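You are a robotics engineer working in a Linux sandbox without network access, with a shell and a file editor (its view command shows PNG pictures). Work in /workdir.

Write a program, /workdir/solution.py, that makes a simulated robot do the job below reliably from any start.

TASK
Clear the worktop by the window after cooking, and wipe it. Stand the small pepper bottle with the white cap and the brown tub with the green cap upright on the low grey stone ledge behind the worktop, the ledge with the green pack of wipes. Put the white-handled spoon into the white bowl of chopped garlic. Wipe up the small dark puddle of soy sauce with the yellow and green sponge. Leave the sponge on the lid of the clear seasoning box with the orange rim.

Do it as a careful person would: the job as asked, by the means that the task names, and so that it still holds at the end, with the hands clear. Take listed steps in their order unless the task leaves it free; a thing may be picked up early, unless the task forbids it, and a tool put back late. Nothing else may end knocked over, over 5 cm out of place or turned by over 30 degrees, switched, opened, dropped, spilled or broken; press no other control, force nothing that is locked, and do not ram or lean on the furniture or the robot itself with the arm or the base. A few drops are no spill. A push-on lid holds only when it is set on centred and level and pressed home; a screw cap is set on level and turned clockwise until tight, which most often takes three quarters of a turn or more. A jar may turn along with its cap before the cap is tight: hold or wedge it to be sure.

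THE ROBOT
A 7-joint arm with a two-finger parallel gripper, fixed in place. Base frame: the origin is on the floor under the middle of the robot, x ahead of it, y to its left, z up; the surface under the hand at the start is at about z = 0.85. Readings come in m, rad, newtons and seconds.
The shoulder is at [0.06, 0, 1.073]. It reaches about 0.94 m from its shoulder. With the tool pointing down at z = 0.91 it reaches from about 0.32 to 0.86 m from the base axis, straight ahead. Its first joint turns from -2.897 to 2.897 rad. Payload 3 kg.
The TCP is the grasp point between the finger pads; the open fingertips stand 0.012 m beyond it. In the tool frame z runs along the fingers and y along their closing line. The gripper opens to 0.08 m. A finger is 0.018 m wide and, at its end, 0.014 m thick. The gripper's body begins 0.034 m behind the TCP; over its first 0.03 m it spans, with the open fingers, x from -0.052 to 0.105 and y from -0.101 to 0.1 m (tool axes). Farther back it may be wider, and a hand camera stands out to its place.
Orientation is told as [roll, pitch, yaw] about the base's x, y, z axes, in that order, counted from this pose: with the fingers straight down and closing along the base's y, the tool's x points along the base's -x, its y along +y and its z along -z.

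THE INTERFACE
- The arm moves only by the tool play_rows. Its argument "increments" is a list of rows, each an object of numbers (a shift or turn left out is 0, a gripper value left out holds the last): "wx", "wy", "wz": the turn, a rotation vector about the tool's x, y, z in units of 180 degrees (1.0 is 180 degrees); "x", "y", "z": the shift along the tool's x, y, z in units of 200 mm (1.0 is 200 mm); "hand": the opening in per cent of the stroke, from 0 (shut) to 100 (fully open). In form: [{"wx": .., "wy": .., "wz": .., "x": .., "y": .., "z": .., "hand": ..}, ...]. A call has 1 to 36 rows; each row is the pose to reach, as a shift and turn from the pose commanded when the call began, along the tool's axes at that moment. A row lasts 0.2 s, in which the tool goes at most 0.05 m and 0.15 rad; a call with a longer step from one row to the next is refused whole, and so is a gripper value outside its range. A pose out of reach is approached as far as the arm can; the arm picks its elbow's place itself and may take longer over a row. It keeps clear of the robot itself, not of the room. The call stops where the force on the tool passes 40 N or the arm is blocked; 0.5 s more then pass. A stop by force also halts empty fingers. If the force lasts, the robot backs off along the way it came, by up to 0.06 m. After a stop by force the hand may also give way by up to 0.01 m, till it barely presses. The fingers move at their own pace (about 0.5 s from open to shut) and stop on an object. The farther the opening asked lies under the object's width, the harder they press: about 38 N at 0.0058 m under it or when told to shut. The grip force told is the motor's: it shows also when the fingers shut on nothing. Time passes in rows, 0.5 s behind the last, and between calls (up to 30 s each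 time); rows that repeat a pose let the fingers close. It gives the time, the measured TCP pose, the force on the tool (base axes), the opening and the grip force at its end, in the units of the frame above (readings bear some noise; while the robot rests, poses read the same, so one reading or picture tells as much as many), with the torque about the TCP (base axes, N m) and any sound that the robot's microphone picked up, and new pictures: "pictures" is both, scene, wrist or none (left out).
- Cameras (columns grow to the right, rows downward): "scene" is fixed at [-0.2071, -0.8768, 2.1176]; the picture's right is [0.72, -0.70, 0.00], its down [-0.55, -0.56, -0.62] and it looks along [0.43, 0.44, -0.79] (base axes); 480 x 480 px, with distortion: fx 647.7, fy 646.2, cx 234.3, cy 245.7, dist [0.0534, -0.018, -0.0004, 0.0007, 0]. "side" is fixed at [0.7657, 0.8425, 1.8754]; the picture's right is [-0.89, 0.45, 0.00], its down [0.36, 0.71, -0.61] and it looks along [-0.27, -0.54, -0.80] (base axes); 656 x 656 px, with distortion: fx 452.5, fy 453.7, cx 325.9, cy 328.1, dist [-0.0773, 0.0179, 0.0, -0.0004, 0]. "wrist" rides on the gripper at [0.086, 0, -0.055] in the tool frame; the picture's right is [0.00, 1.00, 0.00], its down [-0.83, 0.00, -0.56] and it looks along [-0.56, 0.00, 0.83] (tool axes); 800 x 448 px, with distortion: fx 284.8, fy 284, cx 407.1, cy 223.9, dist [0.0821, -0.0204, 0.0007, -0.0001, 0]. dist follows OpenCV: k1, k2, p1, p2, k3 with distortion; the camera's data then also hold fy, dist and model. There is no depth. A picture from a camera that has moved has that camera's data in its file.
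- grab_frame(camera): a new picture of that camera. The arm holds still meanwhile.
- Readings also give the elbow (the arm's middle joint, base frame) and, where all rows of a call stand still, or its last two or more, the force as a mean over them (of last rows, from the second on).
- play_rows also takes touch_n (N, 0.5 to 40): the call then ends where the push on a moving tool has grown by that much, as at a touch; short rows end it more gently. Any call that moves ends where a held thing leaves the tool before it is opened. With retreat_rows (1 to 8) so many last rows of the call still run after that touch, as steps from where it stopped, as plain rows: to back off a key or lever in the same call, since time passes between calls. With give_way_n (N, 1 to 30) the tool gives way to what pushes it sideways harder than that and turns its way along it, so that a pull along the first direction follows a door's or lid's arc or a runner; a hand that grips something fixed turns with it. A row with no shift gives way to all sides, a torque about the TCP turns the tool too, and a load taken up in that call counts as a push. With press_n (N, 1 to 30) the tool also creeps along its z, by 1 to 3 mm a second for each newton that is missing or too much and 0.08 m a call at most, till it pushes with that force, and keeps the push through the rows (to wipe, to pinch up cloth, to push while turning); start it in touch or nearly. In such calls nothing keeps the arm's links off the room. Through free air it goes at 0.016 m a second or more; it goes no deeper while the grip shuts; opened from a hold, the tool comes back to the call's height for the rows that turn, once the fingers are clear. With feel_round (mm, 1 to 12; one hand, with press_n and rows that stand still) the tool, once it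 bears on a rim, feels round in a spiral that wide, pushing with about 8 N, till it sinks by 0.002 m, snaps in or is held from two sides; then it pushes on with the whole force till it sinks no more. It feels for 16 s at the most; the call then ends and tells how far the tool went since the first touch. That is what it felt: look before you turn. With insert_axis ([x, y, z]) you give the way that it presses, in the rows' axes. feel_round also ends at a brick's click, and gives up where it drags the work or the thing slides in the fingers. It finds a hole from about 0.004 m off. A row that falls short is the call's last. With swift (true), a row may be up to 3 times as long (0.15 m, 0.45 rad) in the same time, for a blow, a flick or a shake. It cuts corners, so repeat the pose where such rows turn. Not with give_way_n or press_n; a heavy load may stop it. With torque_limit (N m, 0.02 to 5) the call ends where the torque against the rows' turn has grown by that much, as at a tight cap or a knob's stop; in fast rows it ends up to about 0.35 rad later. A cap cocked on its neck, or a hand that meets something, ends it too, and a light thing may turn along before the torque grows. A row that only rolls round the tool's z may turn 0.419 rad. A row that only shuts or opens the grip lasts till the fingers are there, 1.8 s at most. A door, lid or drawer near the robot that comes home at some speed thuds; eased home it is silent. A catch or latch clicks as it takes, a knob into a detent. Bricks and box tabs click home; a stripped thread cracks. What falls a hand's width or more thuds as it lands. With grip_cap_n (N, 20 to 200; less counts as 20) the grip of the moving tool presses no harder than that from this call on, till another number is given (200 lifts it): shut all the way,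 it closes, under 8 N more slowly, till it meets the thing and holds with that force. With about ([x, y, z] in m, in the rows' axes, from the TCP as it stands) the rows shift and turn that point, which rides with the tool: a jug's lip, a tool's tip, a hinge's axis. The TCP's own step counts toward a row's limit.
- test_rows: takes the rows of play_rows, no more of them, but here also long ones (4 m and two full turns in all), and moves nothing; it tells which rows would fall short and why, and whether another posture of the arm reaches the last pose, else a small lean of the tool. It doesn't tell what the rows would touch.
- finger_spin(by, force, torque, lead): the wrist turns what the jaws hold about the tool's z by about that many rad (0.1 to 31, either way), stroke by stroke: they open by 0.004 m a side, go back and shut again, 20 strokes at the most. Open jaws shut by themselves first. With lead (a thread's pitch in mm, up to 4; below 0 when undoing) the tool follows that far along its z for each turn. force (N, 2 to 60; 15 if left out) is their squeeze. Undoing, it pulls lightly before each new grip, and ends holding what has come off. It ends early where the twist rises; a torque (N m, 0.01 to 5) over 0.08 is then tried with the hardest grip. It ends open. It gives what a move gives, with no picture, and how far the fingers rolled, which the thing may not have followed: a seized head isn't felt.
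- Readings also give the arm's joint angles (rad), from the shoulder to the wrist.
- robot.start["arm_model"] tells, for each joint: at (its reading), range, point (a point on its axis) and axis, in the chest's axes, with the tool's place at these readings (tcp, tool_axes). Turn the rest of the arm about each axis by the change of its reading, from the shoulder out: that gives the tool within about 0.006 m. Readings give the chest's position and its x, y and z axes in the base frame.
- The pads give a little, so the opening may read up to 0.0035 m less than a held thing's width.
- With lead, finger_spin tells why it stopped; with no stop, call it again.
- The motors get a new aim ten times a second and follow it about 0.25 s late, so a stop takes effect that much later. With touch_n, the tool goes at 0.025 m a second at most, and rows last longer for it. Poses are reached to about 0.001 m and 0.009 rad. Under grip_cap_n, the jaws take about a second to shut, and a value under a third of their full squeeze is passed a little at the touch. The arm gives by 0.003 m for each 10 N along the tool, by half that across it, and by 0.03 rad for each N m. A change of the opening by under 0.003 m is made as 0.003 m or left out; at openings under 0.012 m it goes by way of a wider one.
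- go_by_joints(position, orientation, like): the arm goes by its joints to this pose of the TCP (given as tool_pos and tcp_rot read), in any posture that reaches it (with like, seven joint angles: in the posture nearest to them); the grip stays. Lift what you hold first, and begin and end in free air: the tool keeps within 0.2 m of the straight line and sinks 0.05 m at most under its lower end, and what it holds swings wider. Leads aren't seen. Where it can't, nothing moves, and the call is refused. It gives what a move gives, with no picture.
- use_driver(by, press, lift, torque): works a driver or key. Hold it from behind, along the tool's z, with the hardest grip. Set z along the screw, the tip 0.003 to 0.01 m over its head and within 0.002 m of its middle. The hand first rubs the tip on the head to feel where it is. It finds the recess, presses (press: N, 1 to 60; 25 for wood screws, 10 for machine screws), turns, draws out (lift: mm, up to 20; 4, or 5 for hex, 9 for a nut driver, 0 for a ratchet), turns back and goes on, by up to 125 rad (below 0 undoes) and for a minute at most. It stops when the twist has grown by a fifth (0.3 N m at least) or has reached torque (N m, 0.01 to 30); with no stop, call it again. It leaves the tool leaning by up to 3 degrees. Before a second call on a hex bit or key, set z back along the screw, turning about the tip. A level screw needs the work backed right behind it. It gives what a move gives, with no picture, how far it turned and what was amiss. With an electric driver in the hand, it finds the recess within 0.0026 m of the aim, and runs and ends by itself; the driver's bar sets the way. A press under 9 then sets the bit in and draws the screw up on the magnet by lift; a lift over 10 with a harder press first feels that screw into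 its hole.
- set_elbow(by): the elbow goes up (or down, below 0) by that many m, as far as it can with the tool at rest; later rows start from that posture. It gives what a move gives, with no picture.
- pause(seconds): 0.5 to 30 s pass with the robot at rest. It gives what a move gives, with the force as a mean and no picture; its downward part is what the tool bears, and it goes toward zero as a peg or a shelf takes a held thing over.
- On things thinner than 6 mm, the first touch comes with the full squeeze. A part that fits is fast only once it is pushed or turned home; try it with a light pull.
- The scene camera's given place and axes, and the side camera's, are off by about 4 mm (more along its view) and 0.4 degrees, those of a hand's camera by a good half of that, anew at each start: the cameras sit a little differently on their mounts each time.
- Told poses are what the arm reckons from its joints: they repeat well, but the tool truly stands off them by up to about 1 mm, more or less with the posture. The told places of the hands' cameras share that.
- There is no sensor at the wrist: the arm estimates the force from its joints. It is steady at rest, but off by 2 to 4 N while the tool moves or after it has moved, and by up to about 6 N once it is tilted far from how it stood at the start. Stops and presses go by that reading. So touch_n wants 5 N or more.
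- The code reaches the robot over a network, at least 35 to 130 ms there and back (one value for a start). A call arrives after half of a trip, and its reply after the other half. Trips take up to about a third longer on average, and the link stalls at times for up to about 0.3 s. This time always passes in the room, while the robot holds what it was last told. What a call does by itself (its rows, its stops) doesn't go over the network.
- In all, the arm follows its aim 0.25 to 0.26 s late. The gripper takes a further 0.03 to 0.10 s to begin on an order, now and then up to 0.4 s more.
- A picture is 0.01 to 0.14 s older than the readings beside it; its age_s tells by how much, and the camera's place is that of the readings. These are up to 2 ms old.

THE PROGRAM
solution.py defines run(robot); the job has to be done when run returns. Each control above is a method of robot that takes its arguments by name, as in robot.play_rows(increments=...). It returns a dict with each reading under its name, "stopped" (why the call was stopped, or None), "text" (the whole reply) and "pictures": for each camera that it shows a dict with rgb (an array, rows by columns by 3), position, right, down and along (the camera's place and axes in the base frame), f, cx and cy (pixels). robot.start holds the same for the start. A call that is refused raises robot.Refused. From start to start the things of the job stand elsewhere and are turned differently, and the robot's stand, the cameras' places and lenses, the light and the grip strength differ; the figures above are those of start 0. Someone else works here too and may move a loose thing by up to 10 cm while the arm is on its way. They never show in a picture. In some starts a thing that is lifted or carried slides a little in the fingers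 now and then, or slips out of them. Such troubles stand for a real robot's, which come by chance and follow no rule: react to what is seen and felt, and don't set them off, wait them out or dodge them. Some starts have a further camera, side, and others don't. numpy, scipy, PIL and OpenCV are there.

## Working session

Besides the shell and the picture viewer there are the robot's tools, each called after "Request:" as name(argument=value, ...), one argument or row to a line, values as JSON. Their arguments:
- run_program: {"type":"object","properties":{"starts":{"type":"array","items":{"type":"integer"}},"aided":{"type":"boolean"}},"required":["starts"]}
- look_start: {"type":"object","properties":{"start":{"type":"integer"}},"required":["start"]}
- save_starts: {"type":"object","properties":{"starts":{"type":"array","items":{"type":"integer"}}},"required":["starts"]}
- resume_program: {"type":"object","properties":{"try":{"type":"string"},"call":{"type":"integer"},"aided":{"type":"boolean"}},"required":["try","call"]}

Start 0 reads:
t: 0.0
tool_pos: [0.4191, 0.2004, 1.1651]
tcp_rot: [0.0, 0.0, 0.0]
contact_force: [0.0, 0.0, 0.0]
wrist_torque: [0.0, 0.0, 0.0]
grip_width: 0.0799
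grip_force: 0.1
joint angles: [0.471, -0.468, 0.031, 2.302, 0.014, 1.309, 0.496]
elbow: [-0.0029, -0.0289, 1.3919]
chest position: [-0.0001, -0.0001, 1.073]
chest axes: [[1.0, -0.0002, 0.0], [0.0002, 1.0, 0.0], [0.0, 0.0, 1.0]]
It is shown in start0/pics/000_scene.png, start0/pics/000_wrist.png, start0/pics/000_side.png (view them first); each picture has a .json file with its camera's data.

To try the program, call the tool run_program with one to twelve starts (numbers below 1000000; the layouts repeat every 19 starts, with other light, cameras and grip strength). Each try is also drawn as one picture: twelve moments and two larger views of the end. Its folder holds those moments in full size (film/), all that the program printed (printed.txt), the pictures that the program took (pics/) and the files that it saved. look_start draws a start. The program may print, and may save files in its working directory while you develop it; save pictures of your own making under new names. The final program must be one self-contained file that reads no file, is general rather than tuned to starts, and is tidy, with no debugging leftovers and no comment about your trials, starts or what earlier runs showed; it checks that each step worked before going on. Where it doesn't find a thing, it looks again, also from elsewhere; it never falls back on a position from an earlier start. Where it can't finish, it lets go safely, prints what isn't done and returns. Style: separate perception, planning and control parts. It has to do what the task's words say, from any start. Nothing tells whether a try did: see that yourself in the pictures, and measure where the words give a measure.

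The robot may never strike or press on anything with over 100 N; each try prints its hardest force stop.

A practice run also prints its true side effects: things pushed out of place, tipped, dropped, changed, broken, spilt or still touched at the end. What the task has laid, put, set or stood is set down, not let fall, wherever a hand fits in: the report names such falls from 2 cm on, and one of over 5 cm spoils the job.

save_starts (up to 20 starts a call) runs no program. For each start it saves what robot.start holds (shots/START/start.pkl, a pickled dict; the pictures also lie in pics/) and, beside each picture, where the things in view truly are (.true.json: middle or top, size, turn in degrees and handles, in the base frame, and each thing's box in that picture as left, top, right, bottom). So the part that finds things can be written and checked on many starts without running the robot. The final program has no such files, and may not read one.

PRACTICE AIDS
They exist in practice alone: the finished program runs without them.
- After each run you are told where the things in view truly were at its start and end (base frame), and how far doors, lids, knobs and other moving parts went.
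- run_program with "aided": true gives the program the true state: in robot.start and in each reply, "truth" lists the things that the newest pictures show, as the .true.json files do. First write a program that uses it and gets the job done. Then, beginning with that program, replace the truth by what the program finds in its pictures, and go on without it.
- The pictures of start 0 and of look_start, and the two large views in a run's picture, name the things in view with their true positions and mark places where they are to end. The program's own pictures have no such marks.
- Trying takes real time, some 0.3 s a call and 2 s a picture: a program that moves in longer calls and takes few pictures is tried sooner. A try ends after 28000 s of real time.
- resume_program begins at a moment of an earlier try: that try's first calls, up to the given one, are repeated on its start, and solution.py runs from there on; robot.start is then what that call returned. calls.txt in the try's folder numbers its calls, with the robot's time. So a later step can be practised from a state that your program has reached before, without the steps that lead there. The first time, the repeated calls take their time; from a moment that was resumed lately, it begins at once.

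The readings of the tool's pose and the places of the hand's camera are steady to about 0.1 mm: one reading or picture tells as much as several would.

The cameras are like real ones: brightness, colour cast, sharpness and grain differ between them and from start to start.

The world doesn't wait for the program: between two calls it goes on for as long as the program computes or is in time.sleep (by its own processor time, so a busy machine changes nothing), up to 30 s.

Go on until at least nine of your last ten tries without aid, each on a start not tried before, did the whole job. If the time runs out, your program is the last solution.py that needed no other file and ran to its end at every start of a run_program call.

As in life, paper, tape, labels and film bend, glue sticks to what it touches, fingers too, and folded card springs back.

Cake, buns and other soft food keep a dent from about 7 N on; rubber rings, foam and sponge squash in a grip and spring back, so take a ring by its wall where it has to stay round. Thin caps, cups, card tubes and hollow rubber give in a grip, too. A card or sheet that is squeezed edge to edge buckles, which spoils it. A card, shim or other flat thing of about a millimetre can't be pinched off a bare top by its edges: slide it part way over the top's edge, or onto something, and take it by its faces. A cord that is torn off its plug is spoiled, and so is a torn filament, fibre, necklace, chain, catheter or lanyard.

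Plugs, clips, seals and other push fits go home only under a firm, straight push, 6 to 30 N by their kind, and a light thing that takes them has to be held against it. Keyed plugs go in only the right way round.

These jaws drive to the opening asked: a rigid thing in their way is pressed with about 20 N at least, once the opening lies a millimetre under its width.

```bash
cd /workdir; ls -laR . | head -50; cat start0/pics/*.json; nproc; free -g; python3 -c "import cv2, scipy, numpy; print(cv2.__version__, scipy.__version__, numpy.__version__)"; pip list 2>/dev/null
```

```text
.:
total 16
drwxr-xr-x  4 agent agent 4096 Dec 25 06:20 .
drwxr-xr-x 22 root  root  4096 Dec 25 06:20 ..
drwxr-xr-x  2 agent agent 4096 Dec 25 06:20 pics
drwxr-xr-x  3 agent agent 4096 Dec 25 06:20 start0

./pics:
total 8
drwxr-xr-x 2 agent agent 4096 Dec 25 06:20 .
drwxr-xr-x 4 agent agent 4096 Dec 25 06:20 ..

./start0:
total 12
drwxr-xr-x 3 agent agent 4096 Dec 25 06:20 .
drwxr-xr-x 4 agent agent 4096 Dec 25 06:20 ..
drwxr-xr-x 2 agent agent 4096 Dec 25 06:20 pics

./start0/pics:
total 1400
drwxr-xr-x 2 agent agent   4096 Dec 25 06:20 .
drwxr-xr-x 3 agent agent   4096 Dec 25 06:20 ..
-rw-r--r-- 1 agent agent    277 Jan  1  1970 000_scene.json
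-rw-r--r-- 1 agent agent 338156 Jan  1  1970 000_scene.png
-rw-r--r-- 1 agent agent    273 Jan  1  1970 000_side.json
-rw-r--r-- 1 agent agent 587453 Jan  1  1970 000_side.png
-rw-r--r-- 1 agent agent    274 Jan  1  1970 000_wrist.json
-rw-r--r-- 1 agent agent 480514 Jan  1  1970 000_wrist.png
{"position": [-0.2071, -0.8768, 2.1176], "right": [0.7153, -0.6989, 0.0], "down": [-0.5495, -0.5624, -0.6179], "along": [0.4319, 0.442, -0.7862], "f": 647.7, "cx": 234.3, "cy": 245.7, "fy": 646.2, "dist": [0.0534, -0.018, -0.0004, 0.0007, 0], "model": "radial", "age_s": 0.031}{"position": [0.7657, 0.8425, 1.8754], "right": [-0.8929, 0.4502, 0.0], "down": [0.3582, 0.7104, -0.6058], "along": [-0.2727, -0.541, -0.7956], "f": 452.5, "cx": 325.9, "cy": 328.1, "fy": 453.7, "dist": [-0.0773, 0.0179, 0.0, -0.0004, 0], "model": "radial", "age_s": 0.034}{"position": [0.334, 0.1997, 1.2201], "right": [-0.0009, 1.0, -0.0001], "down": [0.8275, 0.0008, 0.5615], "along": [0.5615, 0.0005, -0.8275], "f": 284.8, "cx": 407.1, "cy": 223.9, "fy": 284.0, "dist": [0.0821, -0.0204, 0.0007, -0.0001, 0], "model": "radial", "age_s": 0.044}2
               total        used        free      shared  buff/cache   available
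Mem:               3           0           3           0           0           3
Swap:              0           0           0
4.12.0 1.16.1 2.3.5
```

View /workdir/start0/pics/000_scene.png

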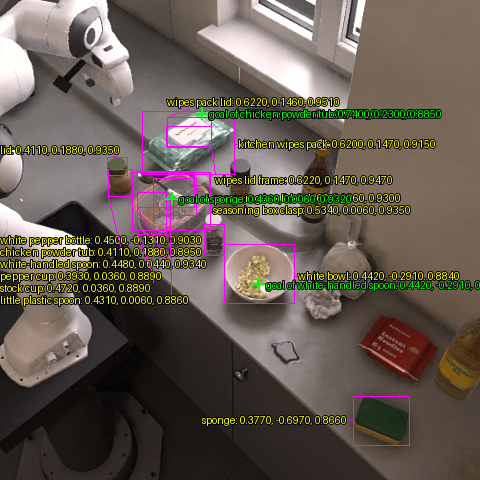

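View /workdir/start0/pics/000_wrist.png

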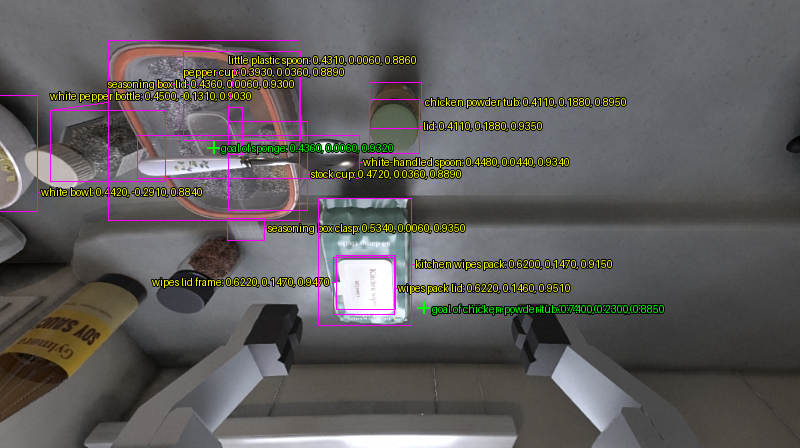

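View /workdir/start0/pics/000_side.png

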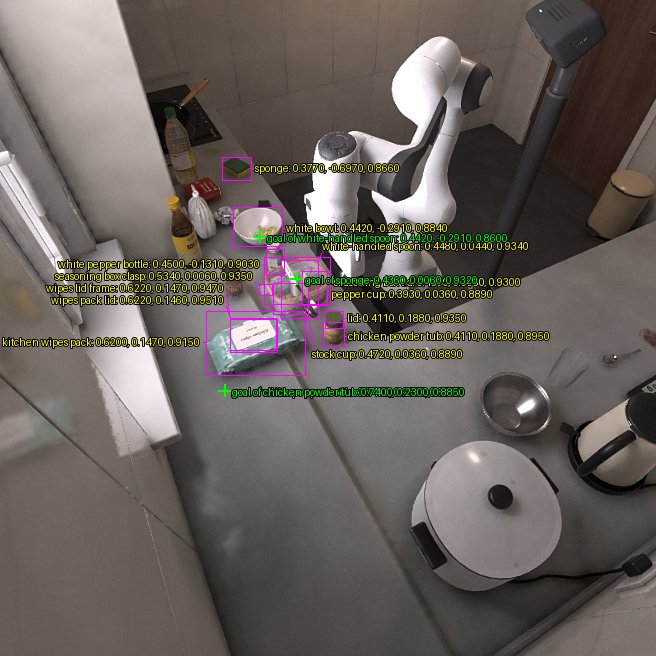

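Request:
save_starts(
  starts=[0,1,2,3,4,5,6,7,8,9,10,11,12,13,14,15,16,17,18],
)

```text
shots/0: start.pkl, pics/000_scene.true.json, pics/000_wrist.true.json, pics/000_side.true.json
shots/1: start.pkl, pics/000_scene.true.json, pics/000_wrist.true.json, pics/000_side.true.json
shots/2: start.pkl, pics/000_scene.true.json, pics/000_wrist.true.json, pics/000_side.true.json
shots/3: start.pkl, pics/000_scene.true.json, pics/000_wrist.true.json, pics/000_side.true.json
shots/4: start.pkl, pics/000_scene.true.json, pics/000_wrist.true.json, pics/000_side.true.json
shots/5: start.pkl, pics/000_scene.true.json, pics/000_wrist.true.json, pics/000_side.true.json
shots/6: start.pkl, pics/000_scene.true.json, pics/000_wrist.true.json, pics/000_side.true.json
shots/7: start.pkl, pics/000_scene.true.json, pics/000_wrist.true.json, pics/000_side.true.json
shots/8: start.pkl, pics/000_scene.true.json, pics/000_wrist.true.json, pics/000_side.true.json
shots/9: start.pkl, pics/000_scene.true.json, pics/000_wrist.true.json, pics/000_side.true.json
shots/10: start.pkl, pics/000_scene.true.json, pics/000_wrist.true.json, pics/000_side.true.json
shots/11: start.pkl, pics/000_scene.true.json, pics/000_wrist.true.json, pics/000_side.true.json
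shots/12: start.pkl, pics/000_scene.true.json, pics/000_wrist.true.json, pics/000_side.true.json
shots/13: start.pkl, pics/000_scene.true.json, pics/000_wrist.true.json, pics/000_side.true.json
shots/14: start.pkl, pics/000_scene.true.json, pics/000_wrist.true.json, pics/000_side.true.json
shots/15: start.pkl, pics/000_scene.true.json, pics/000_wrist.true.json, pics/000_side.true.json
shots/16: start.pkl, pics/000_scene.true.json, pics/000_wrist.true.json, pics/000_side.true.json
shots/17: start.pkl, pics/000_scene.true.json, pics/000_wrist.true.json, pics/000_side.true.json
shots/18: start.pkl, pics/000_scene.true.json, pics/000_wrist.true.json, pics/000_side.true.json
```

```bash
cd /workdir; ls shots/0 shots/0/pics; cat shots/0/pics/000_scene.true.json; echo; python3 -c "
import pickle
s=pickle.load(open('shots/0/start.pkl','rb'))
for k,v in s.items():
    if k=='pictures':
        for c,p in v.items(): print(c,{a:(b.shape if hasattr(b,'shape') and a=='rgb' else b) for a,b in p.items()})
    else: print(k,v)
"
```

```text
shots/0:
pics
start.pkl

shots/0/pics:
000_scene.json
000_scene.png
000_scene.true.json
000_side.json
000_side.png
000_side.true.json
000_wrist.json
000_wrist.png
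000_wrist.true.json
{"time_s": 0.0, "things": [{"name": "white pepper bottle", "centre": [0.45, -0.131, 0.903], "size": [0.046, 0.046, 0.106], "yaw": -42.0, "tilt": 0, "foot_top_z": [0.85, 0.956], "box": [204, 224, 224, 255]}, {"name": "stone ledge", "top": [0.74, 0.23, 0.885], "size": [1.04, 0.3], "yaw": -90.0}, {"name": "chicken powder tub", "centre": [0.411, 0.188, 0.895], "size": [0.055, 0.055, 0.09], "yaw": 97.0, "tilt": 0, "foot_top_z": [0.85, 0.94], "box": [108, 169, 132, 196]}, {"name": "white-handled spoon", "centre": [0.448, 0.044, 0.934], "size": [0.21, 0.039, 0.015], "yaw": 91.0, "tilt": 11, "foot_top_z": [0.907, 0.961], "box": [137, 171, 194, 207]}, {"name": "white bowl", "centre": [0.442, -0.291, 0.884], "size": [0.158, 0.158, 0.068], "yaw": -80.0, "tilt": 0, "foot_top_z": [0.85, 0.918], "box": [224, 244, 294, 303]}, {"name": "sponge", "centre": [0.377, -0.697, 0.866], "corners": [[0.421, -0.728, 0.853], [0.389, -0.644, 0.853], [0.333, -0.666, 0.853], [0.365, -0.75, 0.867]], "top_z": 0.882, "box": [353, 396, 409, 445]}, {"name": "seasoning box top", "top": [0.436, 0.006, 0.932], "size": [0.116, 0.14], "yaw": -90.0}, {"name": "lid", "centre": [0.411, 0.188, 0.935], "size": [0.047, 0.047, 0.017], "yaw": 97.0, "tilt": 0, "foot_top_z": [0.926, 0.943], "box": [107, 157, 127, 175]}, {"name": "wipes pack lid", "centre": [0.622, 0.146, 0.951], "handles": [[0.622, 0.106, 0.951]], "moves": "turns", "axis": [-1.0, 0.0, 0.0], "pivot": [0.622, 0.183, 0.95], "now": -0.0, "shut_open": [0.0, 150.0], "box": [167, 117, 211, 146]}, {"name": "wipes lid frame", "centre": [0.622, 0.147, 0.947], "size": [0.074, 0.108, 0.002], "yaw": -90.0, "tilt": 0, "foot_top_z": [0.946, 0.948], "box": [166, 126, 211, 147]}, {"name": "seasoning box lid", "centre": [0.436, 0.006, 0.93], "handles":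 [[0.52, -0.034, 0.93]], "moves": "turns", "axis": [0.0, -1.0, 0.0], "pivot": [0.35, 0.006, 0.928], "now": -0.0, "shut_open": [0.0, 105.0], "box": [132, 172, 210, 230]}, {"name": "seasoning box clasp", "centre": [0.534, 0.006, 0.935], "handles": [[0.547, 0.006, 0.936]], "moves": "turns", "axis": [0.0, -1.0, 0.0], "pivot": [0.523, 0.006, 0.931], "now": 88.0, "shut_open": [0.0, 90.0], "box": [193, 172, 209, 185]}, {"name": "kitchen wipes pack", "centre": [0.62, 0.147, 0.915], "corners": [[0.725, 0.096, 0.906], [0.729, 0.191, 0.914], [0.518, 0.193, 0.916], [0.526, 0.093, 0.907]], "top_z": 0.946, "box": [142, 111, 234, 174]}, {"name": "pepper cup", "centre": [0.393, 0.036, 0.889], "size": [0.063, 0.07, 0.07], "yaw": -90.0, "tilt": 0, "foot_top_z": [0.854, 0.923], "box": [137, 192, 166, 234]}, {"name": "stock cup", "centre": [0.472, 0.036, 0.889], "size": [0.063, 0.084, 0.07], "yaw": -90.0, "tilt": 0, "foot_top_z": [0.854, 0.923], "box": [153, 178, 196, 215]}, {"name": "little plastic spoon", "centre": [0.431, 0.006, 0.886], "size": [0.075, 0.021, 0.008], "yaw": -142.0, "tilt": 61, "foot_top_z": [0.851, 0.921], "box": [170, 199, 173, 218]}]}
stopped None
text t: 0.0
tool_pos: [0.4191, 0.2004, 1.1651]
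tcp_rot: [0.0, 0.0, 0.0]
contact_force: [0.0, 0.0, 0.0]
wrist_torque: [0.0, 0.0, 0.0]
grip_width: 0.0799
grip_force: 0.1
joint angles: [0.471, -0.468, 0.031, 2.302, 0.014, 1.309, 0.496]
elbow: [-0.0029, -0.0289, 1.3919]
chest position: [-0.0001, -0.0001, 1.073]
chest axes: [[1.0, -0.0002, 0.0], [0.0002, 1.0, 0.0], [0.0, 0.0, 1.0]]
t 0.0
tool_pos [0.4191, 0.2004, 1.1651]
tcp_rot [0.0, 0.0, 0.0]
contact_force [0.0, 0.0, 0.0]
wrist_torque [0.0, 0.0, 0.0]
grip_width 0.0799
grip_force 0.1
joint angles [0.471, -0.468, 0.031, 2.302, 0.014, 1.309, 0.496]
elbow [-0.0029, -0.0289, 1.3919]
chest position [-0.0001, -0.0001, 1.073]
chest axes [[1.0, -0.0002, 0.0], [0.0002, 1.0, 0.0], [0.0, 0.0, 1.0]]
scene {'position': array([-0.2071, -0.8768,  2.1176]), 'right': array([ 0.7153, -0.6989,  0.    ]), 'down': array([-0.5495, -0.5624, -0.6179]), 'along': array([ 0.4319,  0.442 , -0.7862]), 'f': 647.7, 'cx': 234.3, 'cy': 245.7, 'fy': 646.2, 'dist': array([ 0.0534, -0.018 , -0.0004,  0.0007,  0.    ]), 'model': 'radial', 'age_s': 0.031, 'rgb': (480, 480, 3)}
wrist {'position': array([0.334 , 0.1997, 1.2201]), 'right': array([-9.e-04,  1.e+00, -1.e-04]), 'down': array([8.275e-01, 8.000e-04, 5.615e-01]), 'along': array([ 5.615e-01,  5.000e-04, -8.275e-01]), 'f': 284.8, 'cx': 407.1, 'cy': 223.9, 'fy': 284.0, 'dist': array([ 0.0821, -0.0204,  0.0007, -0.0001,  0.    ]), 'model': 'radial', 'age_s': 0.044, 'rgb': (448, 800, 3)}
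side {'position': array([0.7657, 0.8425, 1.8754]), 'right': array([-0.8929,  0.4502,  0.    ]), 'down': array([ 0.3582,  0.7104, -0.6058]), 'along': array([-0.2727, -0.541 , -0.7956]), 'f': 452.5, 'cx': 325.9, 'cy': 328.1, 'fy': 453.7, 'dist': array([-0.0773,  0.0179,  0.    , -0.0004,  0.    ]), 'model': 'radial', 'age_s': 0.034, 'rgb': (656, 656, 3)}
arm_model {'at': [0.47194, -0.4681, 0.03107, 2.30122, 0.01449, 1.309, 0.49532], 'range': [[-2.86234, 2.86234], [-1.72788, 1.72788], [-2.86234, 2.86234], [0.10472, 3.03687], [-2.86234, 2.86234], [-0.57596, 3.12414], [-3.64774, 2.07694]], 'point': [[0.06, 0.0, 0.0], [0.06, 0.0, 0.0], [-0.067, -0.0648, 0.282], [-0.0026, -0.0291, 0.3192], [0.3418, 0.1586, 0.2992], [0.3418, 0.1586, 0.2992], [0.4191, 0.2005, 0.1922]], 'axis': [[0.0, 0.0, 1.0], [-0.4546, 0.8907, 0.0], [-0.4019, -0.2051, 0.8924], [-0.4791, 0.8777, -0.014], [0.8494, 0.4595, -0.2595], [-0.4758, 0.8795, -0.0001], [-0.0005, -0.0004, -1.0]], 'slides': [False, False, False, False, False, False, False], 'tcp': [0.4191, 0.2004, 0.0922], 'tool_axes': [[-1.0, -0.0006, 0.0005], [-0.0006, 1.0, -0.0004], [-0.0005, -0.0004, -1.0]]}
```

```bash
cd /workdir; cat > summ.py <<'E'
import json,pickle,sys,numpy as np
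for s in range(19):
    T={}
    import glob
    for f in glob.glob(f'shots/{s}/pics/*.true.json'):
        for t in json.load(open(f))['things']: T[t['name']]=t
    st=pickle.load(open(f'shots/{s}/start.pkl','rb'))
    print('---',s,st['tool_pos'],st['tcp_rot'],list(st['pictures']),[p['rgb'].shape for p in st['pictures'].values()], st['pictures']['scene']['position'], st['chest position'])
    for n in ['white pepper bottle','chicken powder tub','white-handled spoon','white bowl','sponge','seasoning box top','stone ledge','kitchen wipes pack']:
        t=T.get(n)
        if t: print('  ',n,{k:v for k,v in t.items() if k not in('name','box')})
        else: print('  ',n,'MISSING')
    print('  ',[n for n in T if n not in ['white pepper bottle','chicken powder tub','white-handled spoon','white bowl','sponge','seasoning box top','stone ledge','kitchen wipes pack','lid','wipes pack lid','wipes lid frame','seasoning box lid','seasoning box clasp','pepper cup','stock cup','little plastic spoon']])
E
python3 summ.py
```

```text
--- 0 [0.4191, 0.2004, 1.1651] [0.0, 0.0, 0.0] ['scene', 'wrist', 'side'] [(480, 480, 3), (448, 800, 3), (656, 656, 3)] [-0.2071 -0.8768  2.1176] [-0.0001, -0.0001, 1.073]
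   white pepper bottle {'centre': [0.45, -0.131, 0.903], 'size': [0.046, 0.046, 0.106], 'yaw': -42.0, 'tilt': 0, 'foot_top_z': [0.85, 0.956]}
   chicken powder tub {'centre': [0.411, 0.188, 0.895], 'size': [0.055, 0.055, 0.09], 'yaw': 97.0, 'tilt': 0, 'foot_top_z': [0.85, 0.94]}
   white-handled spoon {'centre': [0.448, 0.044, 0.934], 'size': [0.21, 0.039, 0.015], 'yaw': 91.0, 'tilt': 11, 'foot_top_z': [0.907, 0.961]}
   white bowl {'centre': [0.442, -0.291, 0.884], 'size': [0.158, 0.158, 0.068], 'yaw': -80.0, 'tilt': 0, 'foot_top_z': [0.85, 0.918]}
   sponge {'centre': [0.377, -0.697, 0.866], 'corners': [[0.421, -0.728, 0.853], [0.389, -0.644, 0.853], [0.333, -0.666, 0.853], [0.365, -0.75, 0.867]], 'top_z': 0.882}
   seasoning box top {'top': [0.436, 0.006, 0.932], 'size': [0.116, 0.14], 'yaw': -90.0}
   stone ledge {'top': [0.74, 0.23, 0.885], 'size': [1.04, 0.3], 'yaw': -90.0}
   kitchen wipes pack {'centre': [0.62, 0.147, 0.915], 'corners': [[0.725, 0.096, 0.906], [0.729, 0.191, 0.914], [0.518, 0.193, 0.916], [0.526, 0.093, 0.907]], 'top_z': 0.946}
   []
--- 1 [0.4406, 0.0811, 1.237] [0.0, 0.0, 0.0] ['scene', 'wrist', 'side'] [(480, 480, 3), (448, 800, 3), (656, 656, 3)] [-0.1127  0.8355  1.6936] [-0.0002, -0.0, 1.0729]
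   white pepper bottle {'centre': [0.46, -0.103, 0.903], 'size': [0.046, 0.046, 0.106], 'yaw': -70.0, 'tilt': 0, 'foot_top_z': [0.85, 0.956]}
   chicken powder tub {'centre': [0.409, 0.236, 0.895], 'size': [0.055, 0.055, 0.09], 'yaw': 53.0, 'tilt': 0, 'foot_top_z': [0.85, 0.94]}
   white-handled spoon {'centre': [0.394, 0.056, 0.934], 'size': [0.21, 0.039, 0.015], 'yaw': 82.0, 'tilt': 12, 'foot_top_z': [0.904, 0.964]}
   white bowl {'centre': [0.403, -0.245, 0.884], 'size': [0.158, 0.158, 0.068], 'yaw': 84.0, 'tilt': 0, 'foot_top_z': [0.85, 0.918]}
   sponge {'centre': [0.358, -0.649, 0.866], 'corners': [[0.411, -0.639, 0.853], [0.329, -0.604, 0.867], [0.305, -0.659, 0.853], [0.388, -0.694, 0.853]], 'top_z': 0.882}
   seasoning box top {'top': [0.436, 0.006, 0.932], 'size': [0.116, 0.14], 'yaw': -90.0}
   stone ledge {'top': [0.74, 0.23, 0.885], 'size': [1.04, 0.3], 'yaw': -90.0}
   kitchen wipes pack MISSING
   []
--- 2 [0.4048, -0.0706, 1.1285] [-0.002, 0.002, 0.0] ['scene', 'wrist', 'side'] [(480, 480, 3), (448, 800, 3), (656, 656, 3)] [-0.1059  0.823   1.8934] [0.0001, 0.0001, 1.073]
   white pepper bottle {'centre': [0.41, -0.01, 0.903], 'size': [0.046, 0.046, 0.106], 'yaw': -90.0, 'tilt': 0, 'foot_top_z': [0.85, 0.956]}
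   chicken powder tub {'centre': [0.344, 0.291, 0.895], 'size': [0.055, 0.055, 0.09], 'yaw': -39.0, 'tilt': 0, 'foot_top_z': [0.85, 0.94]}
   white-handled spoon {'centre': [0.392, 0.109, 0.94], 'size': [0.21, 0.039, 0.015], 'yaw': -123.0, 'tilt': 0, 'foot_top_z': [0.932, 0.947]}
   white bowl {'centre': [0.374, -0.167, 0.884], 'size': [0.158, 0.158, 0.068], 'yaw': 112.0, 'tilt': 0, 'foot_top_z': [0.85, 0.918]}
   sponge {'centre': [0.299, -0.516, 0.866], 'corners': [[0.35, -0.533, 0.867], [0.295, -0.462, 0.879], [0.248, -0.499, 0.867], [0.303, -0.57, 0.853]], 'top_z': 0.882}
   seasoning box top {'top': [0.386, 0.106, 0.932], 'size': [0.116, 0.14], 'yaw': -90.0}
   stone ledge {'top': [0.69, 0.33, 0.885], 'size': [1.04, 0.3], 'yaw': -90.0}
   kitchen wipes pack MISSING
   ['five-spice jar', 'soy sauce bottle', 'sugar cup', 'salt cup']
--- 3 [0.5238, 0.1776, 1.1999] [0.0, 0.0, 0.003] ['scene', 'wrist', 'side'] [(480, 480, 3), (448, 800, 3), (656, 656, 3)] [-0.2519 -0.6895  1.6282] [-0.0002, 0.0, 1.073]
   white pepper bottle {'centre': [0.439, -0.069, 0.903], 'size': [0.046, 0.046, 0.106], 'yaw': 156.0, 'tilt': 0, 'foot_top_z': [0.85, 0.956]}
   chicken powder tub {'centre': [0.366, 0.221, 0.895], 'size': [0.055, 0.055, 0.09], 'yaw': 114.0, 'tilt': 0, 'foot_top_z': [0.85, 0.94]}
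   white-handled spoon {'centre': [0.471, 0.125, 0.934], 'size': [0.21, 0.039, 0.015], 'yaw': 78.0, 'tilt': 13, 'foot_top_z': [0.903, 0.964]}
   white bowl {'centre': [0.449, -0.221, 0.884], 'size': [0.158, 0.158, 0.068], 'yaw': -14.0, 'tilt': 0, 'foot_top_z': [0.85, 0.918]}
   sponge {'centre': [0.377, -0.623, 0.866], 'corners': [[0.427, -0.644, 0.853], [0.416, -0.585, 0.867], [0.327, -0.602, 0.879], [0.338, -0.661, 0.867]], 'top_z': 0.882}
   seasoning box top {'top': [0.436, 0.056, 0.932], 'size': [0.116, 0.14], 'yaw': -90.0}
   stone ledge {'top': [0.74, 0.28, 0.885], 'size': [1.04, 0.3], 'yaw': -90.0}
   kitchen wipes pack {'centre': [0.62, 0.197, 0.915], 'corners': [[0.725, 0.146, 0.906], [0.729, 0.241, 0.914], [0.518, 0.243, 0.916], [0.526, 0.143, 0.907]], 'top_z': 0.945}
   ['five-spice jar']
--- 4 [0.3735, 0.0961, 1.2391] [0.002, 0.0, -0.004] ['scene', 'wrist', 'side'] [(480, 480, 3), (448, 800, 3), (656, 656, 3)] [ 0.5494 -0.6067  1.6764] [0.0001, 0.0001, 1.073]
   white pepper bottle {'centre': [0.267, 0.25, 0.903], 'size': [0.046, 0.046, 0.106], 'yaw': 176.0, 'tilt': 0, 'foot_top_z': [0.85, 0.956]}
   chicken powder tub {'centre': [0.001, 0.462, 0.895], 'size': [0.055, 0.055, 0.09], 'yaw': 2.0, 'tilt': 0, 'foot_top_z': [0.85, 0.94]}
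   white-handled spoon {'centre': [0.197, 0.386, 0.939], 'size': [0.21, 0.039, 0.015], 'yaw': 62.0, 'tilt': 1, 'foot_top_z': [0.93, 0.949]}
   white bowl {'centre': [0.369, 0.127, 0.884], 'size': [0.158, 0.158, 0.068], 'yaw': 15.0, 'tilt': 0, 'foot_top_z': [0.85, 0.918]}
   sponge {'centre': [0.583, -0.165, 0.866], 'corners': [[0.59, -0.111, 0.853], [0.537, -0.138, 0.867], [0.576, -0.218, 0.879], [0.63, -0.192, 0.853]], 'top_z': 0.882}
   seasoning box top {'top': [0.198, 0.348, 0.932], 'size': [0.116, 0.14], 'yaw': -45.0}
   stone ledge {'top': [0.255, 0.721, 0.885], 'size': [1.04, 0.3], 'yaw': -45.0}
   kitchen wipes pack MISSING
   ['light switch rocker', 'soy sauce bottle', 'crumpled tissue', 'starch bag', 'five-spice jar']
--- 5 [0.388, 0.2247, 1.181] [0.0, -0.002, 0.0] ['scene', 'wrist', 'side'] [(480, 480, 3), (448, 800, 3), (656, 656, 3)] [ 0.8592 -1.1049  2.0478] [0.0, 0.0001, 1.073]
   white pepper bottle {'centre': [0.362, 0.277, 0.903], 'size': [0.046, 0.046, 0.106], 'yaw': 49.0, 'tilt': 0, 'foot_top_z': [0.85, 0.956]}
   chicken powder tub {'centre': [0.156, 0.445, 0.895], 'size': [0.055, 0.055, 0.09], 'yaw': -41.0, 'tilt': 0, 'foot_top_z': [0.85, 0.94]}
   white-handled spoon {'centre': [0.26, 0.365, 0.94], 'size': [0.21, 0.039, 0.015], 'yaw': 79.0, 'tilt': 0, 'foot_top_z': [0.932, 0.947]}
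   white bowl {'centre': [0.461, 0.154, 0.884], 'size': [0.158, 0.158, 0.068], 'yaw': 13.0, 'tilt': 0, 'foot_top_z': [0.85, 0.918]}
   sponge {'centre': [0.624, -0.112, 0.866], 'corners': [[0.677, -0.122, 0.853], [0.613, -0.059, 0.867], [0.571, -0.101, 0.853], [0.634, -0.165, 0.853]], 'top_z': 0.882}
   seasoning box top {'top': [0.268, 0.348, 0.932], 'size': [0.116, 0.14], 'yaw': -45.0}
   stone ledge {'top': [0.325, 0.721, 0.885], 'size': [1.04, 0.3], 'yaw': -45.0}
   kitchen wipes pack MISSING
   ['five-spice jar', 'soy sauce bottle', 'salt cup', 'sugar cup']
--- 6 [0.4019, 0.246, 1.1627] [0.002, 0.002, 0.0] ['scene', 'wrist', 'side'] [(480, 480, 3), (448, 800, 3), (656, 656, 3)] [-0.1223 -1.1486  1.8749] [-0.0, 0.0002, 1.0731]
   white pepper bottle {'centre': [0.399, -0.1, 0.903], 'size': [0.046, 0.046, 0.106], 'yaw': 3.0, 'tilt': 0, 'foot_top_z': [0.85, 0.956]}
   chicken powder tub {'centre': [0.38, 0.17, 0.895], 'size': [0.055, 0.055, 0.09], 'yaw': -90.0, 'tilt': 0, 'foot_top_z': [0.85, 0.94]}
   white-handled spoon {'centre': [0.423, 0.053, 0.94], 'size': [0.21, 0.039, 0.015], 'yaw': -8.0, 'tilt': 0, 'foot_top_z': [0.932, 0.947]}
   white bowl {'centre': [0.398, -0.257, 0.884], 'size': [0.158, 0.158, 0.068], 'yaw': -11.0, 'tilt': 0, 'foot_top_z': [0.85, 0.918]}
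   sponge {'centre': [0.346, -0.679, 0.866], 'corners': [[0.4, -0.682, 0.867], [0.328, -0.628, 0.879], [0.292, -0.676, 0.879], [0.364, -0.73, 0.853]], 'top_z': 0.882}
   seasoning box top {'top': [0.436, 0.006, 0.932], 'size': [0.116, 0.14], 'yaw': -90.0}
   stone ledge {'top': [0.74, 0.23, 0.885], 'size': [1.04, 0.3], 'yaw': -90.0}
   kitchen wipes pack {'centre': [0.62, 0.147, 0.915], 'corners': [[0.725, 0.096, 0.906], [0.729, 0.191, 0.914], [0.518, 0.193, 0.916], [0.526, 0.093, 0.907]], 'top_z': 0.946}
   []
--- 7 [0.3275, 0.4015, 1.2271] [0.0, 0.002, 0.0] ['scene', 'wrist', 'side'] [(480, 480, 3), (448, 800, 3), (656, 656, 3)] [ 0.6477 -0.3146  1.9613] [0.0, -0.0001, 1.0729]
   white pepper bottle {'centre': [0.392, 0.314, 0.903], 'size': [0.046, 0.046, 0.106], 'yaw': -46.0, 'tilt': 0, 'foot_top_z': [0.85, 0.956]}
   chicken powder tub {'centre': [0.118, 0.472, 0.895], 'size': [0.055, 0.055, 0.09], 'yaw': -103.0, 'tilt': 0, 'foot_top_z': [0.85, 0.94]}
   white-handled spoon {'centre': [0.265, 0.354, 0.94], 'size': [0.21, 0.039, 0.015], 'yaw': -8.0, 'tilt': 0, 'foot_top_z': [0.932, 0.947]}
   white bowl {'centre': [0.36, 0.156, 0.884], 'size': [0.158, 0.158, 0.068], 'yaw': -45.0, 'tilt': 0, 'foot_top_z': [0.85, 0.918]}
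   sponge {'centre': [0.707, -0.151, 0.866], 'corners': [[0.728, -0.102, 0.853], [0.653, -0.151, 0.867], [0.686, -0.201, 0.853], [0.761, -0.151, 0.853]], 'top_z': 0.882}
   seasoning box top {'top': [0.268, 0.348, 0.932], 'size': [0.116, 0.14], 'yaw': -45.0}
   stone ledge {'top': [0.325, 0.721, 0.885], 'size': [1.04, 0.3], 'yaw': -45.0}
   kitchen wipes pack MISSING
   ['five-spice jar', 'sugar cup']
--- 8 [0.0457, 0.4175, 1.23] [0.004, 0.005, -0.004] ['scene', 'wrist', 'side'] [(480, 480, 3), (448, 800, 3), (656, 656, 3)] [ 0.3459 -0.5966  1.6704] [-0.0, 0.0, 1.073]
   white pepper bottle {'centre': [0.375, 0.368, 0.903], 'size': [0.046, 0.046, 0.106], 'yaw': -168.0, 'tilt': 0, 'foot_top_z': [0.85, 0.956]}
   chicken powder tub {'centre': [0.144, 0.547, 0.895], 'size': [0.055, 0.055, 0.09], 'yaw': -134.0, 'tilt': 0, 'foot_top_z': [0.85, 0.94]}
   white-handled spoon {'centre': [0.233, 0.433, 0.94], 'size': [0.21, 0.039, 0.015], 'yaw': 24.0, 'tilt': 0, 'foot_top_z': [0.932, 0.947]}
   white bowl {'centre': [0.452, 0.209, 0.884], 'size': [0.158, 0.158, 0.068], 'yaw': -116.0, 'tilt': 0, 'foot_top_z': [0.85, 0.918]}
   sponge {'centre': [0.741, -0.095, 0.866], 'corners': [[0.794, -0.087, 0.853], [0.714, -0.048, 0.853], [0.688, -0.102, 0.853], [0.768, -0.141, 0.867]], 'top_z': 0.882}
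   seasoning box top {'top': [0.268, 0.419, 0.932], 'size': [0.116, 0.14], 'yaw': -45.0}
   stone ledge {'top': [0.325, 0.792, 0.885], 'size': [1.04, 0.3], 'yaw': -45.0}
   kitchen wipes pack MISSING
   ['salt cup', 'seasoning box']
--- 9 [0.3492, 0.3237, 1.2042] [0.0, 0.0, 0.002] ['scene', 'wrist', 'side'] [(480, 480, 3), (448, 800, 3), (656, 656, 3)] [ 0.7973 -0.5042  1.7028] [0.0001, 0.0002, 1.0731]
   white pepper bottle {'centre': [0.389, 0.301, 0.903], 'size': [0.046, 0.046, 0.106], 'yaw': -133.0, 'tilt': 0, 'foot_top_z': [0.85, 0.956]}
   chicken powder tub {'centre': [0.147, 0.427, 0.895], 'size': [0.055, 0.055, 0.09], 'yaw': 96.0, 'tilt': 0, 'foot_top_z': [0.85, 0.94]}
   white-handled spoon {'centre': [0.233, 0.362, 0.94], 'size': [0.21, 0.039, 0.015], 'yaw': 24.0, 'tilt': 0, 'foot_top_z': [0.932, 0.947]}
   white bowl {'centre': [0.416, 0.143, 0.884], 'size': [0.158, 0.158, 0.068], 'yaw': 33.0, 'tilt': 0, 'foot_top_z': [0.85, 0.918]}
   sponge {'centre': [0.663, -0.196, 0.866], 'corners': [[0.662, -0.142, 0.853], [0.613, -0.175, 0.853], [0.663, -0.249, 0.867], [0.712, -0.216, 0.853]], 'top_z': 0.882}
   seasoning box top {'top': [0.268, 0.348, 0.932], 'size': [0.116, 0.14], 'yaw': -45.0}
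   stone ledge MISSING
   kitchen wipes pack MISSING
   ['five-spice jar', 'sugar cup', 'salt cup', 'seasoning box']
--- 10 [0.4709, -0.129, 1.1745] [0.0, 0.0, -0.002] ['scene', 'wrist', 'side'] [(480, 480, 3), (448, 800, 3), (656, 656, 3)] [0.3196 1.0462 2.0566] [-0.0, -0.0001, 1.073]
   white pepper bottle {'centre': [0.36, 0.14, 0.903], 'size': [0.046, 0.046, 0.106], 'yaw': -90.0, 'tilt': 0, 'foot_top_z': [0.85, 0.956]}
   chicken powder tub {'centre': [0.27, 0.461, 0.895], 'size': [0.055, 0.055, 0.09], 'yaw': 133.0, 'tilt': 0, 'foot_top_z': [0.85, 0.94]}
   white-handled spoon {'centre': [0.281, 0.282, 0.934], 'size': [0.21, 0.039, 0.015], 'yaw': 152.0, 'tilt': 11, 'foot_top_z': [0.906, 0.962]}
   white bowl {'centre': [0.365, -0.004, 0.884], 'size': [0.158, 0.158, 0.068], 'yaw': -2.0, 'tilt': 0, 'foot_top_z': [0.85, 0.918]}
   sponge {'centre': [0.267, -0.456, 0.866], 'corners': [[0.316, -0.433, 0.853], [0.227, -0.42, 0.867], [0.218, -0.479, 0.853], [0.307, -0.492, 0.853]], 'top_z': 0.882}
   seasoning box top {'top': [0.336, 0.256, 0.932], 'size': [0.116, 0.14], 'yaw': -90.0}
   stone ledge {'top': [0.64, 0.48, 0.885], 'size': [1.04, 0.3], 'yaw': -90.0}
   kitchen wipes pack MISSING
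   ['light switch rocker', 'soy sauce bottle', 'starch bag', 'crumpled tissue', 'noodle packet']
--- 11 [0.2637, 0.4066, 1.1658] [-0.002, 0.0, 0.0] ['scene', 'wrist', 'side'] [(480, 480, 3), (448, 800, 3), (656, 656, 3)] [ 0.9898 -0.1939  1.8976] [0.0001, -0.0001, 1.073]
   white pepper bottle {'centre': [0.369, 0.293, 0.903], 'size': [0.046, 0.046, 0.106], 'yaw': -47.0, 'tilt': 0, 'foot_top_z': [0.85, 0.956]}
   chicken powder tub {'centre': [0.139, 0.484, 0.895], 'size': [0.055, 0.055, 0.09], 'yaw': 41.0, 'tilt': 0, 'foot_top_z': [0.85, 0.94]}
   white-handled spoon {'centre': [0.247, 0.351, 0.94], 'size': [0.21, 0.039, 0.015], 'yaw': 1.0, 'tilt': 0, 'foot_top_z': [0.932, 0.947]}
   white bowl {'centre': [0.442, 0.144, 0.884], 'size': [0.158, 0.158, 0.068], 'yaw': -41.0, 'tilt': 0, 'foot_top_z': [0.85, 0.918]}
   sponge {'centre': [0.699, -0.217, 0.866], 'corners': [[0.73, -0.173, 0.853], [0.647, -0.205, 0.867], [0.669, -0.261, 0.879], [0.752, -0.229, 0.853]], 'top_z': 0.882}
   seasoning box top {'top': [0.268, 0.348, 0.932], 'size': [0.116, 0.14], 'yaw': -45.0}
   stone ledge {'top': [0.325, 0.721, 0.885], 'size': [1.04, 0.3], 'yaw': -45.0}
   kitchen wipes pack MISSING
   []
--- 12 [0.4733, 0.258, 1.1923] [0.0, 0.0, 0.0] ['scene', 'wrist', 'side'] [(480, 480, 3), (448, 800, 3), (656, 656, 3)] [-0.1039  1.0151  1.8594] [-0.0, -0.0, 1.073]
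   white pepper bottle {'centre': [0.41, 0.09, 0.903], 'size': [0.046, 0.046, 0.106], 'yaw': -90.0, 'tilt': 0, 'foot_top_z': [0.85, 0.956]}
   chicken powder tub {'centre': [0.319, 0.43, 0.895], 'size': [0.055, 0.055, 0.09], 'yaw': -12.0, 'tilt': 0, 'foot_top_z': [0.85, 0.94]}
   white-handled spoon {'centre': [0.413, 0.247, 0.934], 'size': [0.21, 0.039, 0.015], 'yaw': 112.0, 'tilt': 11, 'foot_top_z': [0.906, 0.962]}
   white bowl {'centre': [0.362, -0.04, 0.884], 'size': [0.158, 0.158, 0.068], 'yaw': -96.0, 'tilt': 0, 'foot_top_z': [0.85, 0.918]}
   sponge {'centre': [0.315, -0.431, 0.866], 'corners': [[0.369, -0.426, 0.867], [0.29, -0.383, 0.853], [0.261, -0.436, 0.867], [0.34, -0.479, 0.879]], 'top_z': 0.882}
   seasoning box top {'top': [0.386, 0.206, 0.932], 'size': [0.116, 0.14], 'yaw': -90.0}
   stone ledge {'top': [0.69, 0.43, 0.885], 'size': [1.04, 0.3], 'yaw': -90.0}
   kitchen wipes pack {'centre': [0.57, 0.347, 0.915], 'corners': [[0.675, 0.296, 0.906], [0.679, 0.391, 0.914], [0.468, 0.393, 0.916], [0.476, 0.293, 0.907]], 'top_z': 0.946}
   ['five-spice jar']
--- 13 [0.4626, 0.0468, 1.1834] [0.0, 0.0, 0.0] ['scene', 'wrist', 'side'] [(480, 480, 3), (448, 800, 3), (656, 656, 3)] [-0.5248  0.6122  1.9355] [-0.0001, 0.0001, 1.073]
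   white pepper bottle {'centre': [0.344, 0.332, 0.903], 'size': [0.046, 0.046, 0.106], 'yaw': -142.0, 'tilt': 0, 'foot_top_z': [0.85, 0.956]}
   chicken powder tub {'centre': [0.126, 0.467, 0.895], 'size': [0.055, 0.055, 0.09], 'yaw': -110.0, 'tilt': 0, 'foot_top_z': [0.85, 0.94]}
   white-handled spoon {'centre': [0.247, 0.422, 0.94], 'size': [0.21, 0.039, 0.015], 'yaw': 71.0, 'tilt': 0, 'foot_top_z': [0.932, 0.947]}
   white bowl {'centre': [0.434, 0.206, 0.884], 'size': [0.158, 0.158, 0.068], 'yaw': 7.0, 'tilt': 0, 'foot_top_z': [0.85, 0.918]}
   sponge {'centre': [0.743, -0.117, 0.866], 'corners': [[0.776, -0.074, 0.853], [0.691, -0.103, 0.867], [0.711, -0.16, 0.853], [0.795, -0.13, 0.853]], 'top_z': 0.882}
   seasoning box top {'top': [0.268, 0.419, 0.932], 'size': [0.116, 0.14], 'yaw': -45.0}
   stone ledge {'top': [0.325, 0.792, 0.885], 'size': [1.04, 0.3], 'yaw': -45.0}
   kitchen wipes pack MISSING
   ['crumpled tissue', 'starch bag', 'light switch rocker']
--- 14 [0.3647, 0.3486, 1.2365] [0.0, 0.0, -0.002] ['scene', 'wrist', 'side'] [(480, 480, 3), (448, 800, 3), (656, 656, 3)] [ 0.7857 -0.5148  1.8149] [0.0, -0.0002, 1.0731]
   white pepper bottle {'centre': [0.311, 0.243, 0.903], 'size': [0.046, 0.046, 0.106], 'yaw': 141.0, 'tilt': 0, 'foot_top_z': [0.85, 0.956]}
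   chicken powder tub {'centre': [0.056, 0.442, 0.895], 'size': [0.055, 0.055, 0.09], 'yaw': -43.0, 'tilt': 0, 'foot_top_z': [0.85, 0.94]}
   white-handled spoon {'centre': [0.205, 0.317, 0.94], 'size': [0.21, 0.039, 0.015], 'yaw': -152.0, 'tilt': 0, 'foot_top_z': [0.932, 0.947]}
   white bowl {'centre': [0.411, 0.139, 0.884], 'size': [0.158, 0.158, 0.068], 'yaw': 134.0, 'tilt': 0, 'foot_top_z': [0.85, 0.918]}
   sponge {'centre': [0.718, -0.257, 0.866], 'corners': [[0.744, -0.21, 0.853], [0.664, -0.25, 0.867], [0.692, -0.304, 0.853], [0.771, -0.263, 0.853]], 'top_z': 0.882}
   seasoning box top {'top': [0.233, 0.313, 0.932], 'size': [0.116, 0.14], 'yaw': -45.0}
   stone ledge {'top': [0.29, 0.686, 0.885], 'size': [1.04, 0.3], 'yaw': -45.0}
   kitchen wipes pack MISSING
   ['five-spice jar', 'soy sauce bottle']
--- 15 [0.2899, 0.4669, 1.1992] [0.0, 0.0, 0.0] ['scene', 'wrist', 'side'] [(480, 480, 3), (448, 800, 3), (656, 656, 3)] [ 0.7505 -0.398   1.865 ] [0.0001, -0.0, 1.073]
   white pepper bottle {'centre': [0.269, 0.235, 0.903], 'size': [0.046, 0.046, 0.106], 'yaw': 119.0, 'tilt': 0, 'foot_top_z': [0.85, 0.956]}
   chicken powder tub {'centre': [0.049, 0.404, 0.895], 'size': [0.055, 0.055, 0.09], 'yaw': 24.0, 'tilt': 0, 'foot_top_z': [0.85, 0.94]}
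   white-handled spoon {'centre': [0.182, 0.33, 0.94], 'size': [0.21, 0.039, 0.015], 'yaw': 75.0, 'tilt': 0, 'foot_top_z': [0.932, 0.947]}
   white bowl {'centre': [0.412, 0.151, 0.884], 'size': [0.158, 0.158, 0.068], 'yaw': 52.0, 'tilt': 0, 'foot_top_z': [0.85, 0.918]}
   sponge {'centre': [0.632, -0.205, 0.866], 'corners': [[0.681, -0.181, 0.879], [0.629, -0.151, 0.853], [0.584, -0.229, 0.853], [0.635, -0.259, 0.853]], 'top_z': 0.882}
   seasoning box top {'top': [0.198, 0.348, 0.932], 'size': [0.116, 0.14], 'yaw': -45.0}
   stone ledge {'top': [0.255, 0.721, 0.885], 'size': [1.04, 0.3], 'yaw': -45.0}
   kitchen wipes pack {'centre': [0.229, 0.578, 0.915], 'corners': [[0.339, 0.615, 0.906], [0.275, 0.686, 0.914], [0.124, 0.538, 0.916], [0.2, 0.473, 0.907]], 'top_z': 0.946}
   ['five-spice jar']
--- 16 [0.3673, 0.154, 1.2177] [0.0, 0.0, 0.002] ['scene', 'wrist', 'side'] [(480, 480, 3), (448, 800, 3), (656, 656, 3)] [ 0.1359 -0.9361  2.1024] [0.0002, 0.0, 1.0731]
   white pepper bottle {'centre': [0.46, -0.06, 0.903], 'size': [0.046, 0.046, 0.106], 'yaw': -90.0, 'tilt': 0, 'foot_top_z': [0.85, 0.956]}
   chicken powder tub {'centre': [0.398, 0.253, 0.895], 'size': [0.055, 0.055, 0.09], 'yaw': 6.0, 'tilt': 0, 'foot_top_z': [0.85, 0.94]}
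   white-handled spoon {'centre': [0.468, 0.054, 0.94], 'size': [0.21, 0.039, 0.015], 'yaw': -77.0, 'tilt': 0, 'foot_top_z': [0.932, 0.948]}
   white bowl {'centre': [0.387, -0.227, 0.884], 'size': [0.158, 0.158, 0.068], 'yaw': 62.0, 'tilt': 0, 'foot_top_z': [0.85, 0.918]}
   sponge {'centre': [0.374, -0.528, 0.866], 'corners': [[0.426, -0.543, 0.853], [0.368, -0.474, 0.853], [0.322, -0.513, 0.853], [0.38, -0.582, 0.867]], 'top_z': 0.882}
   seasoning box top {'top': [0.436, 0.056, 0.932], 'size': [0.116, 0.14], 'yaw': -90.0}
   stone ledge {'top': [0.74, 0.28, 0.885], 'size': [1.04, 0.3], 'yaw': -90.0}
   kitchen wipes pack MISSING
   ['salt cup', 'seasoning box']
--- 17 [0.4001, 0.0915, 1.145] [0.0, 0.0, 0.0] ['scene', 'wrist', 'side'] [(480, 480, 3), (448, 800, 3), (656, 656, 3)] [ 0.8477 -0.1593  1.8384] [0.0001, 0.0002, 1.0729]
   white pepper bottle {'centre': [0.339, 0.34, 0.903], 'size': [0.046, 0.046, 0.106], 'yaw': -138.0, 'tilt': 0, 'foot_top_z': [0.85, 0.956]}
   chicken powder tub {'centre': [0.08, 0.551, 0.895], 'size': [0.055, 0.055, 0.09], 'yaw': 35.0, 'tilt': 0, 'foot_top_z': [0.85, 0.94]}
   white-handled spoon {'centre': [0.279, 0.39, 0.94], 'size': [0.21, 0.039, 0.015], 'yaw': -144.0, 'tilt': 0, 'foot_top_z': [0.932, 0.947]}
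   white bowl {'centre': [0.474, 0.228, 0.884], 'size': [0.158, 0.158, 0.068], 'yaw': 26.0, 'tilt': 0, 'foot_top_z': [0.85, 0.918]}
   sponge {'centre': [0.648, -0.009, 0.866], 'corners': [[0.685, 0.031, 0.853], [0.598, 0.009, 0.853], [0.612, -0.049, 0.867], [0.699, -0.027, 0.879]], 'top_z': 0.882}
   seasoning box top {'top': [0.268, 0.419, 0.932], 'size': [0.116, 0.14], 'yaw': -45.0}
   stone ledge {'top': [0.325, 0.792, 0.885], 'size': [1.04, 0.3], 'yaw': -45.0}
   kitchen wipes pack MISSING
   ['crumpled tissue', 'starch bag', 'light switch rocker', 'salt cup', 'soy sauce bottle']
--- 18 [0.5543, -0.0576, 1.1716] [0.0, 0.0, 0.0] ['scene', 'wrist', 'side'] [(480, 480, 3), (448, 800, 3), (656, 656, 3)] [-0.2128 -0.8833  2.0681] [0.0001, 0.0001, 1.073]
   white pepper bottle {'centre': [0.409, -0.068, 0.903], 'size': [0.046, 0.046, 0.106], 'yaw': -31.0, 'tilt': 0, 'foot_top_z': [0.85, 0.956]}
   chicken powder tub {'centre': [0.363, 0.228, 0.895], 'size': [0.055, 0.055, 0.09], 'yaw': -30.0, 'tilt': 0, 'foot_top_z': [0.85, 0.94]}
   white-handled spoon {'centre': [0.436, 0.064, 0.94], 'size': [0.21, 0.039, 0.015], 'yaw': -131.0, 'tilt': 0, 'foot_top_z': [0.932, 0.947]}
   white bowl {'centre': [0.377, -0.192, 0.884], 'size': [0.158, 0.158, 0.068], 'yaw': -1.0, 'tilt': 0, 'foot_top_z': [0.85, 0.918]}
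   sponge {'centre': [0.351, -0.615, 0.866], 'corners': [[0.402, -0.632, 0.853], [0.347, -0.561, 0.853], [0.3, -0.598, 0.867], [0.355, -0.669, 0.879]], 'top_z': 0.882}
   seasoning box top {'top': [0.436, 0.056, 0.932], 'size': [0.116, 0.14], 'yaw': -90.0}
   stone ledge {'top': [0.74, 0.28, 0.885], 'size': [1.04, 0.3], 'yaw': -90.0}
   kitchen wipes pack MISSING
   ['five-spice jar', 'soy sauce bottle', 'sugar cup']
```

```bash
cd /workdir; cat > mont.py <<'E'
import sys,cv2,numpy as np
def mont(files,out,cols,scale=1,labels=None):
    ims=[cv2.imread(f) if isinstance(f,str) else f for f in files]
    h=max(i.shape[0] for i in ims);w=max(i.shape[1] for i in ims)
    rows=(len(ims)+cols-1)//cols
    M=np.zeros((rows*h,cols*w,3),np.uint8)
    for k,i in enumerate(ims):
        i=i.copy()
        cv2.putText(i,str(labels[k] if labels else k),(5,20),0,0.7,(0,255,255),2)
        M[k//cols*h:k//cols*h+i.shape[0],k%cols*w:k%cols*w+i.shape[1]]=i
    if scale!=1: M=cv2.resize(M,None,fx=scale,fy=scale,interpolation=cv2.INTER_AREA if scale<1 else cv2.INTER_CUBIC)
    cv2.imwrite(out,M)
E
mkdir -p v; python3 -c "
from mont import *
mont([f'shots/{s}/pics/000_scene.png' for s in range(9)],'v/a.png',3)
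mont([f'shots/{s}/pics/000_scene.png' for s in range(9,19)],'v/b.png',4,labels=list(range(9,19)))
"
```

```text
(no output)
```

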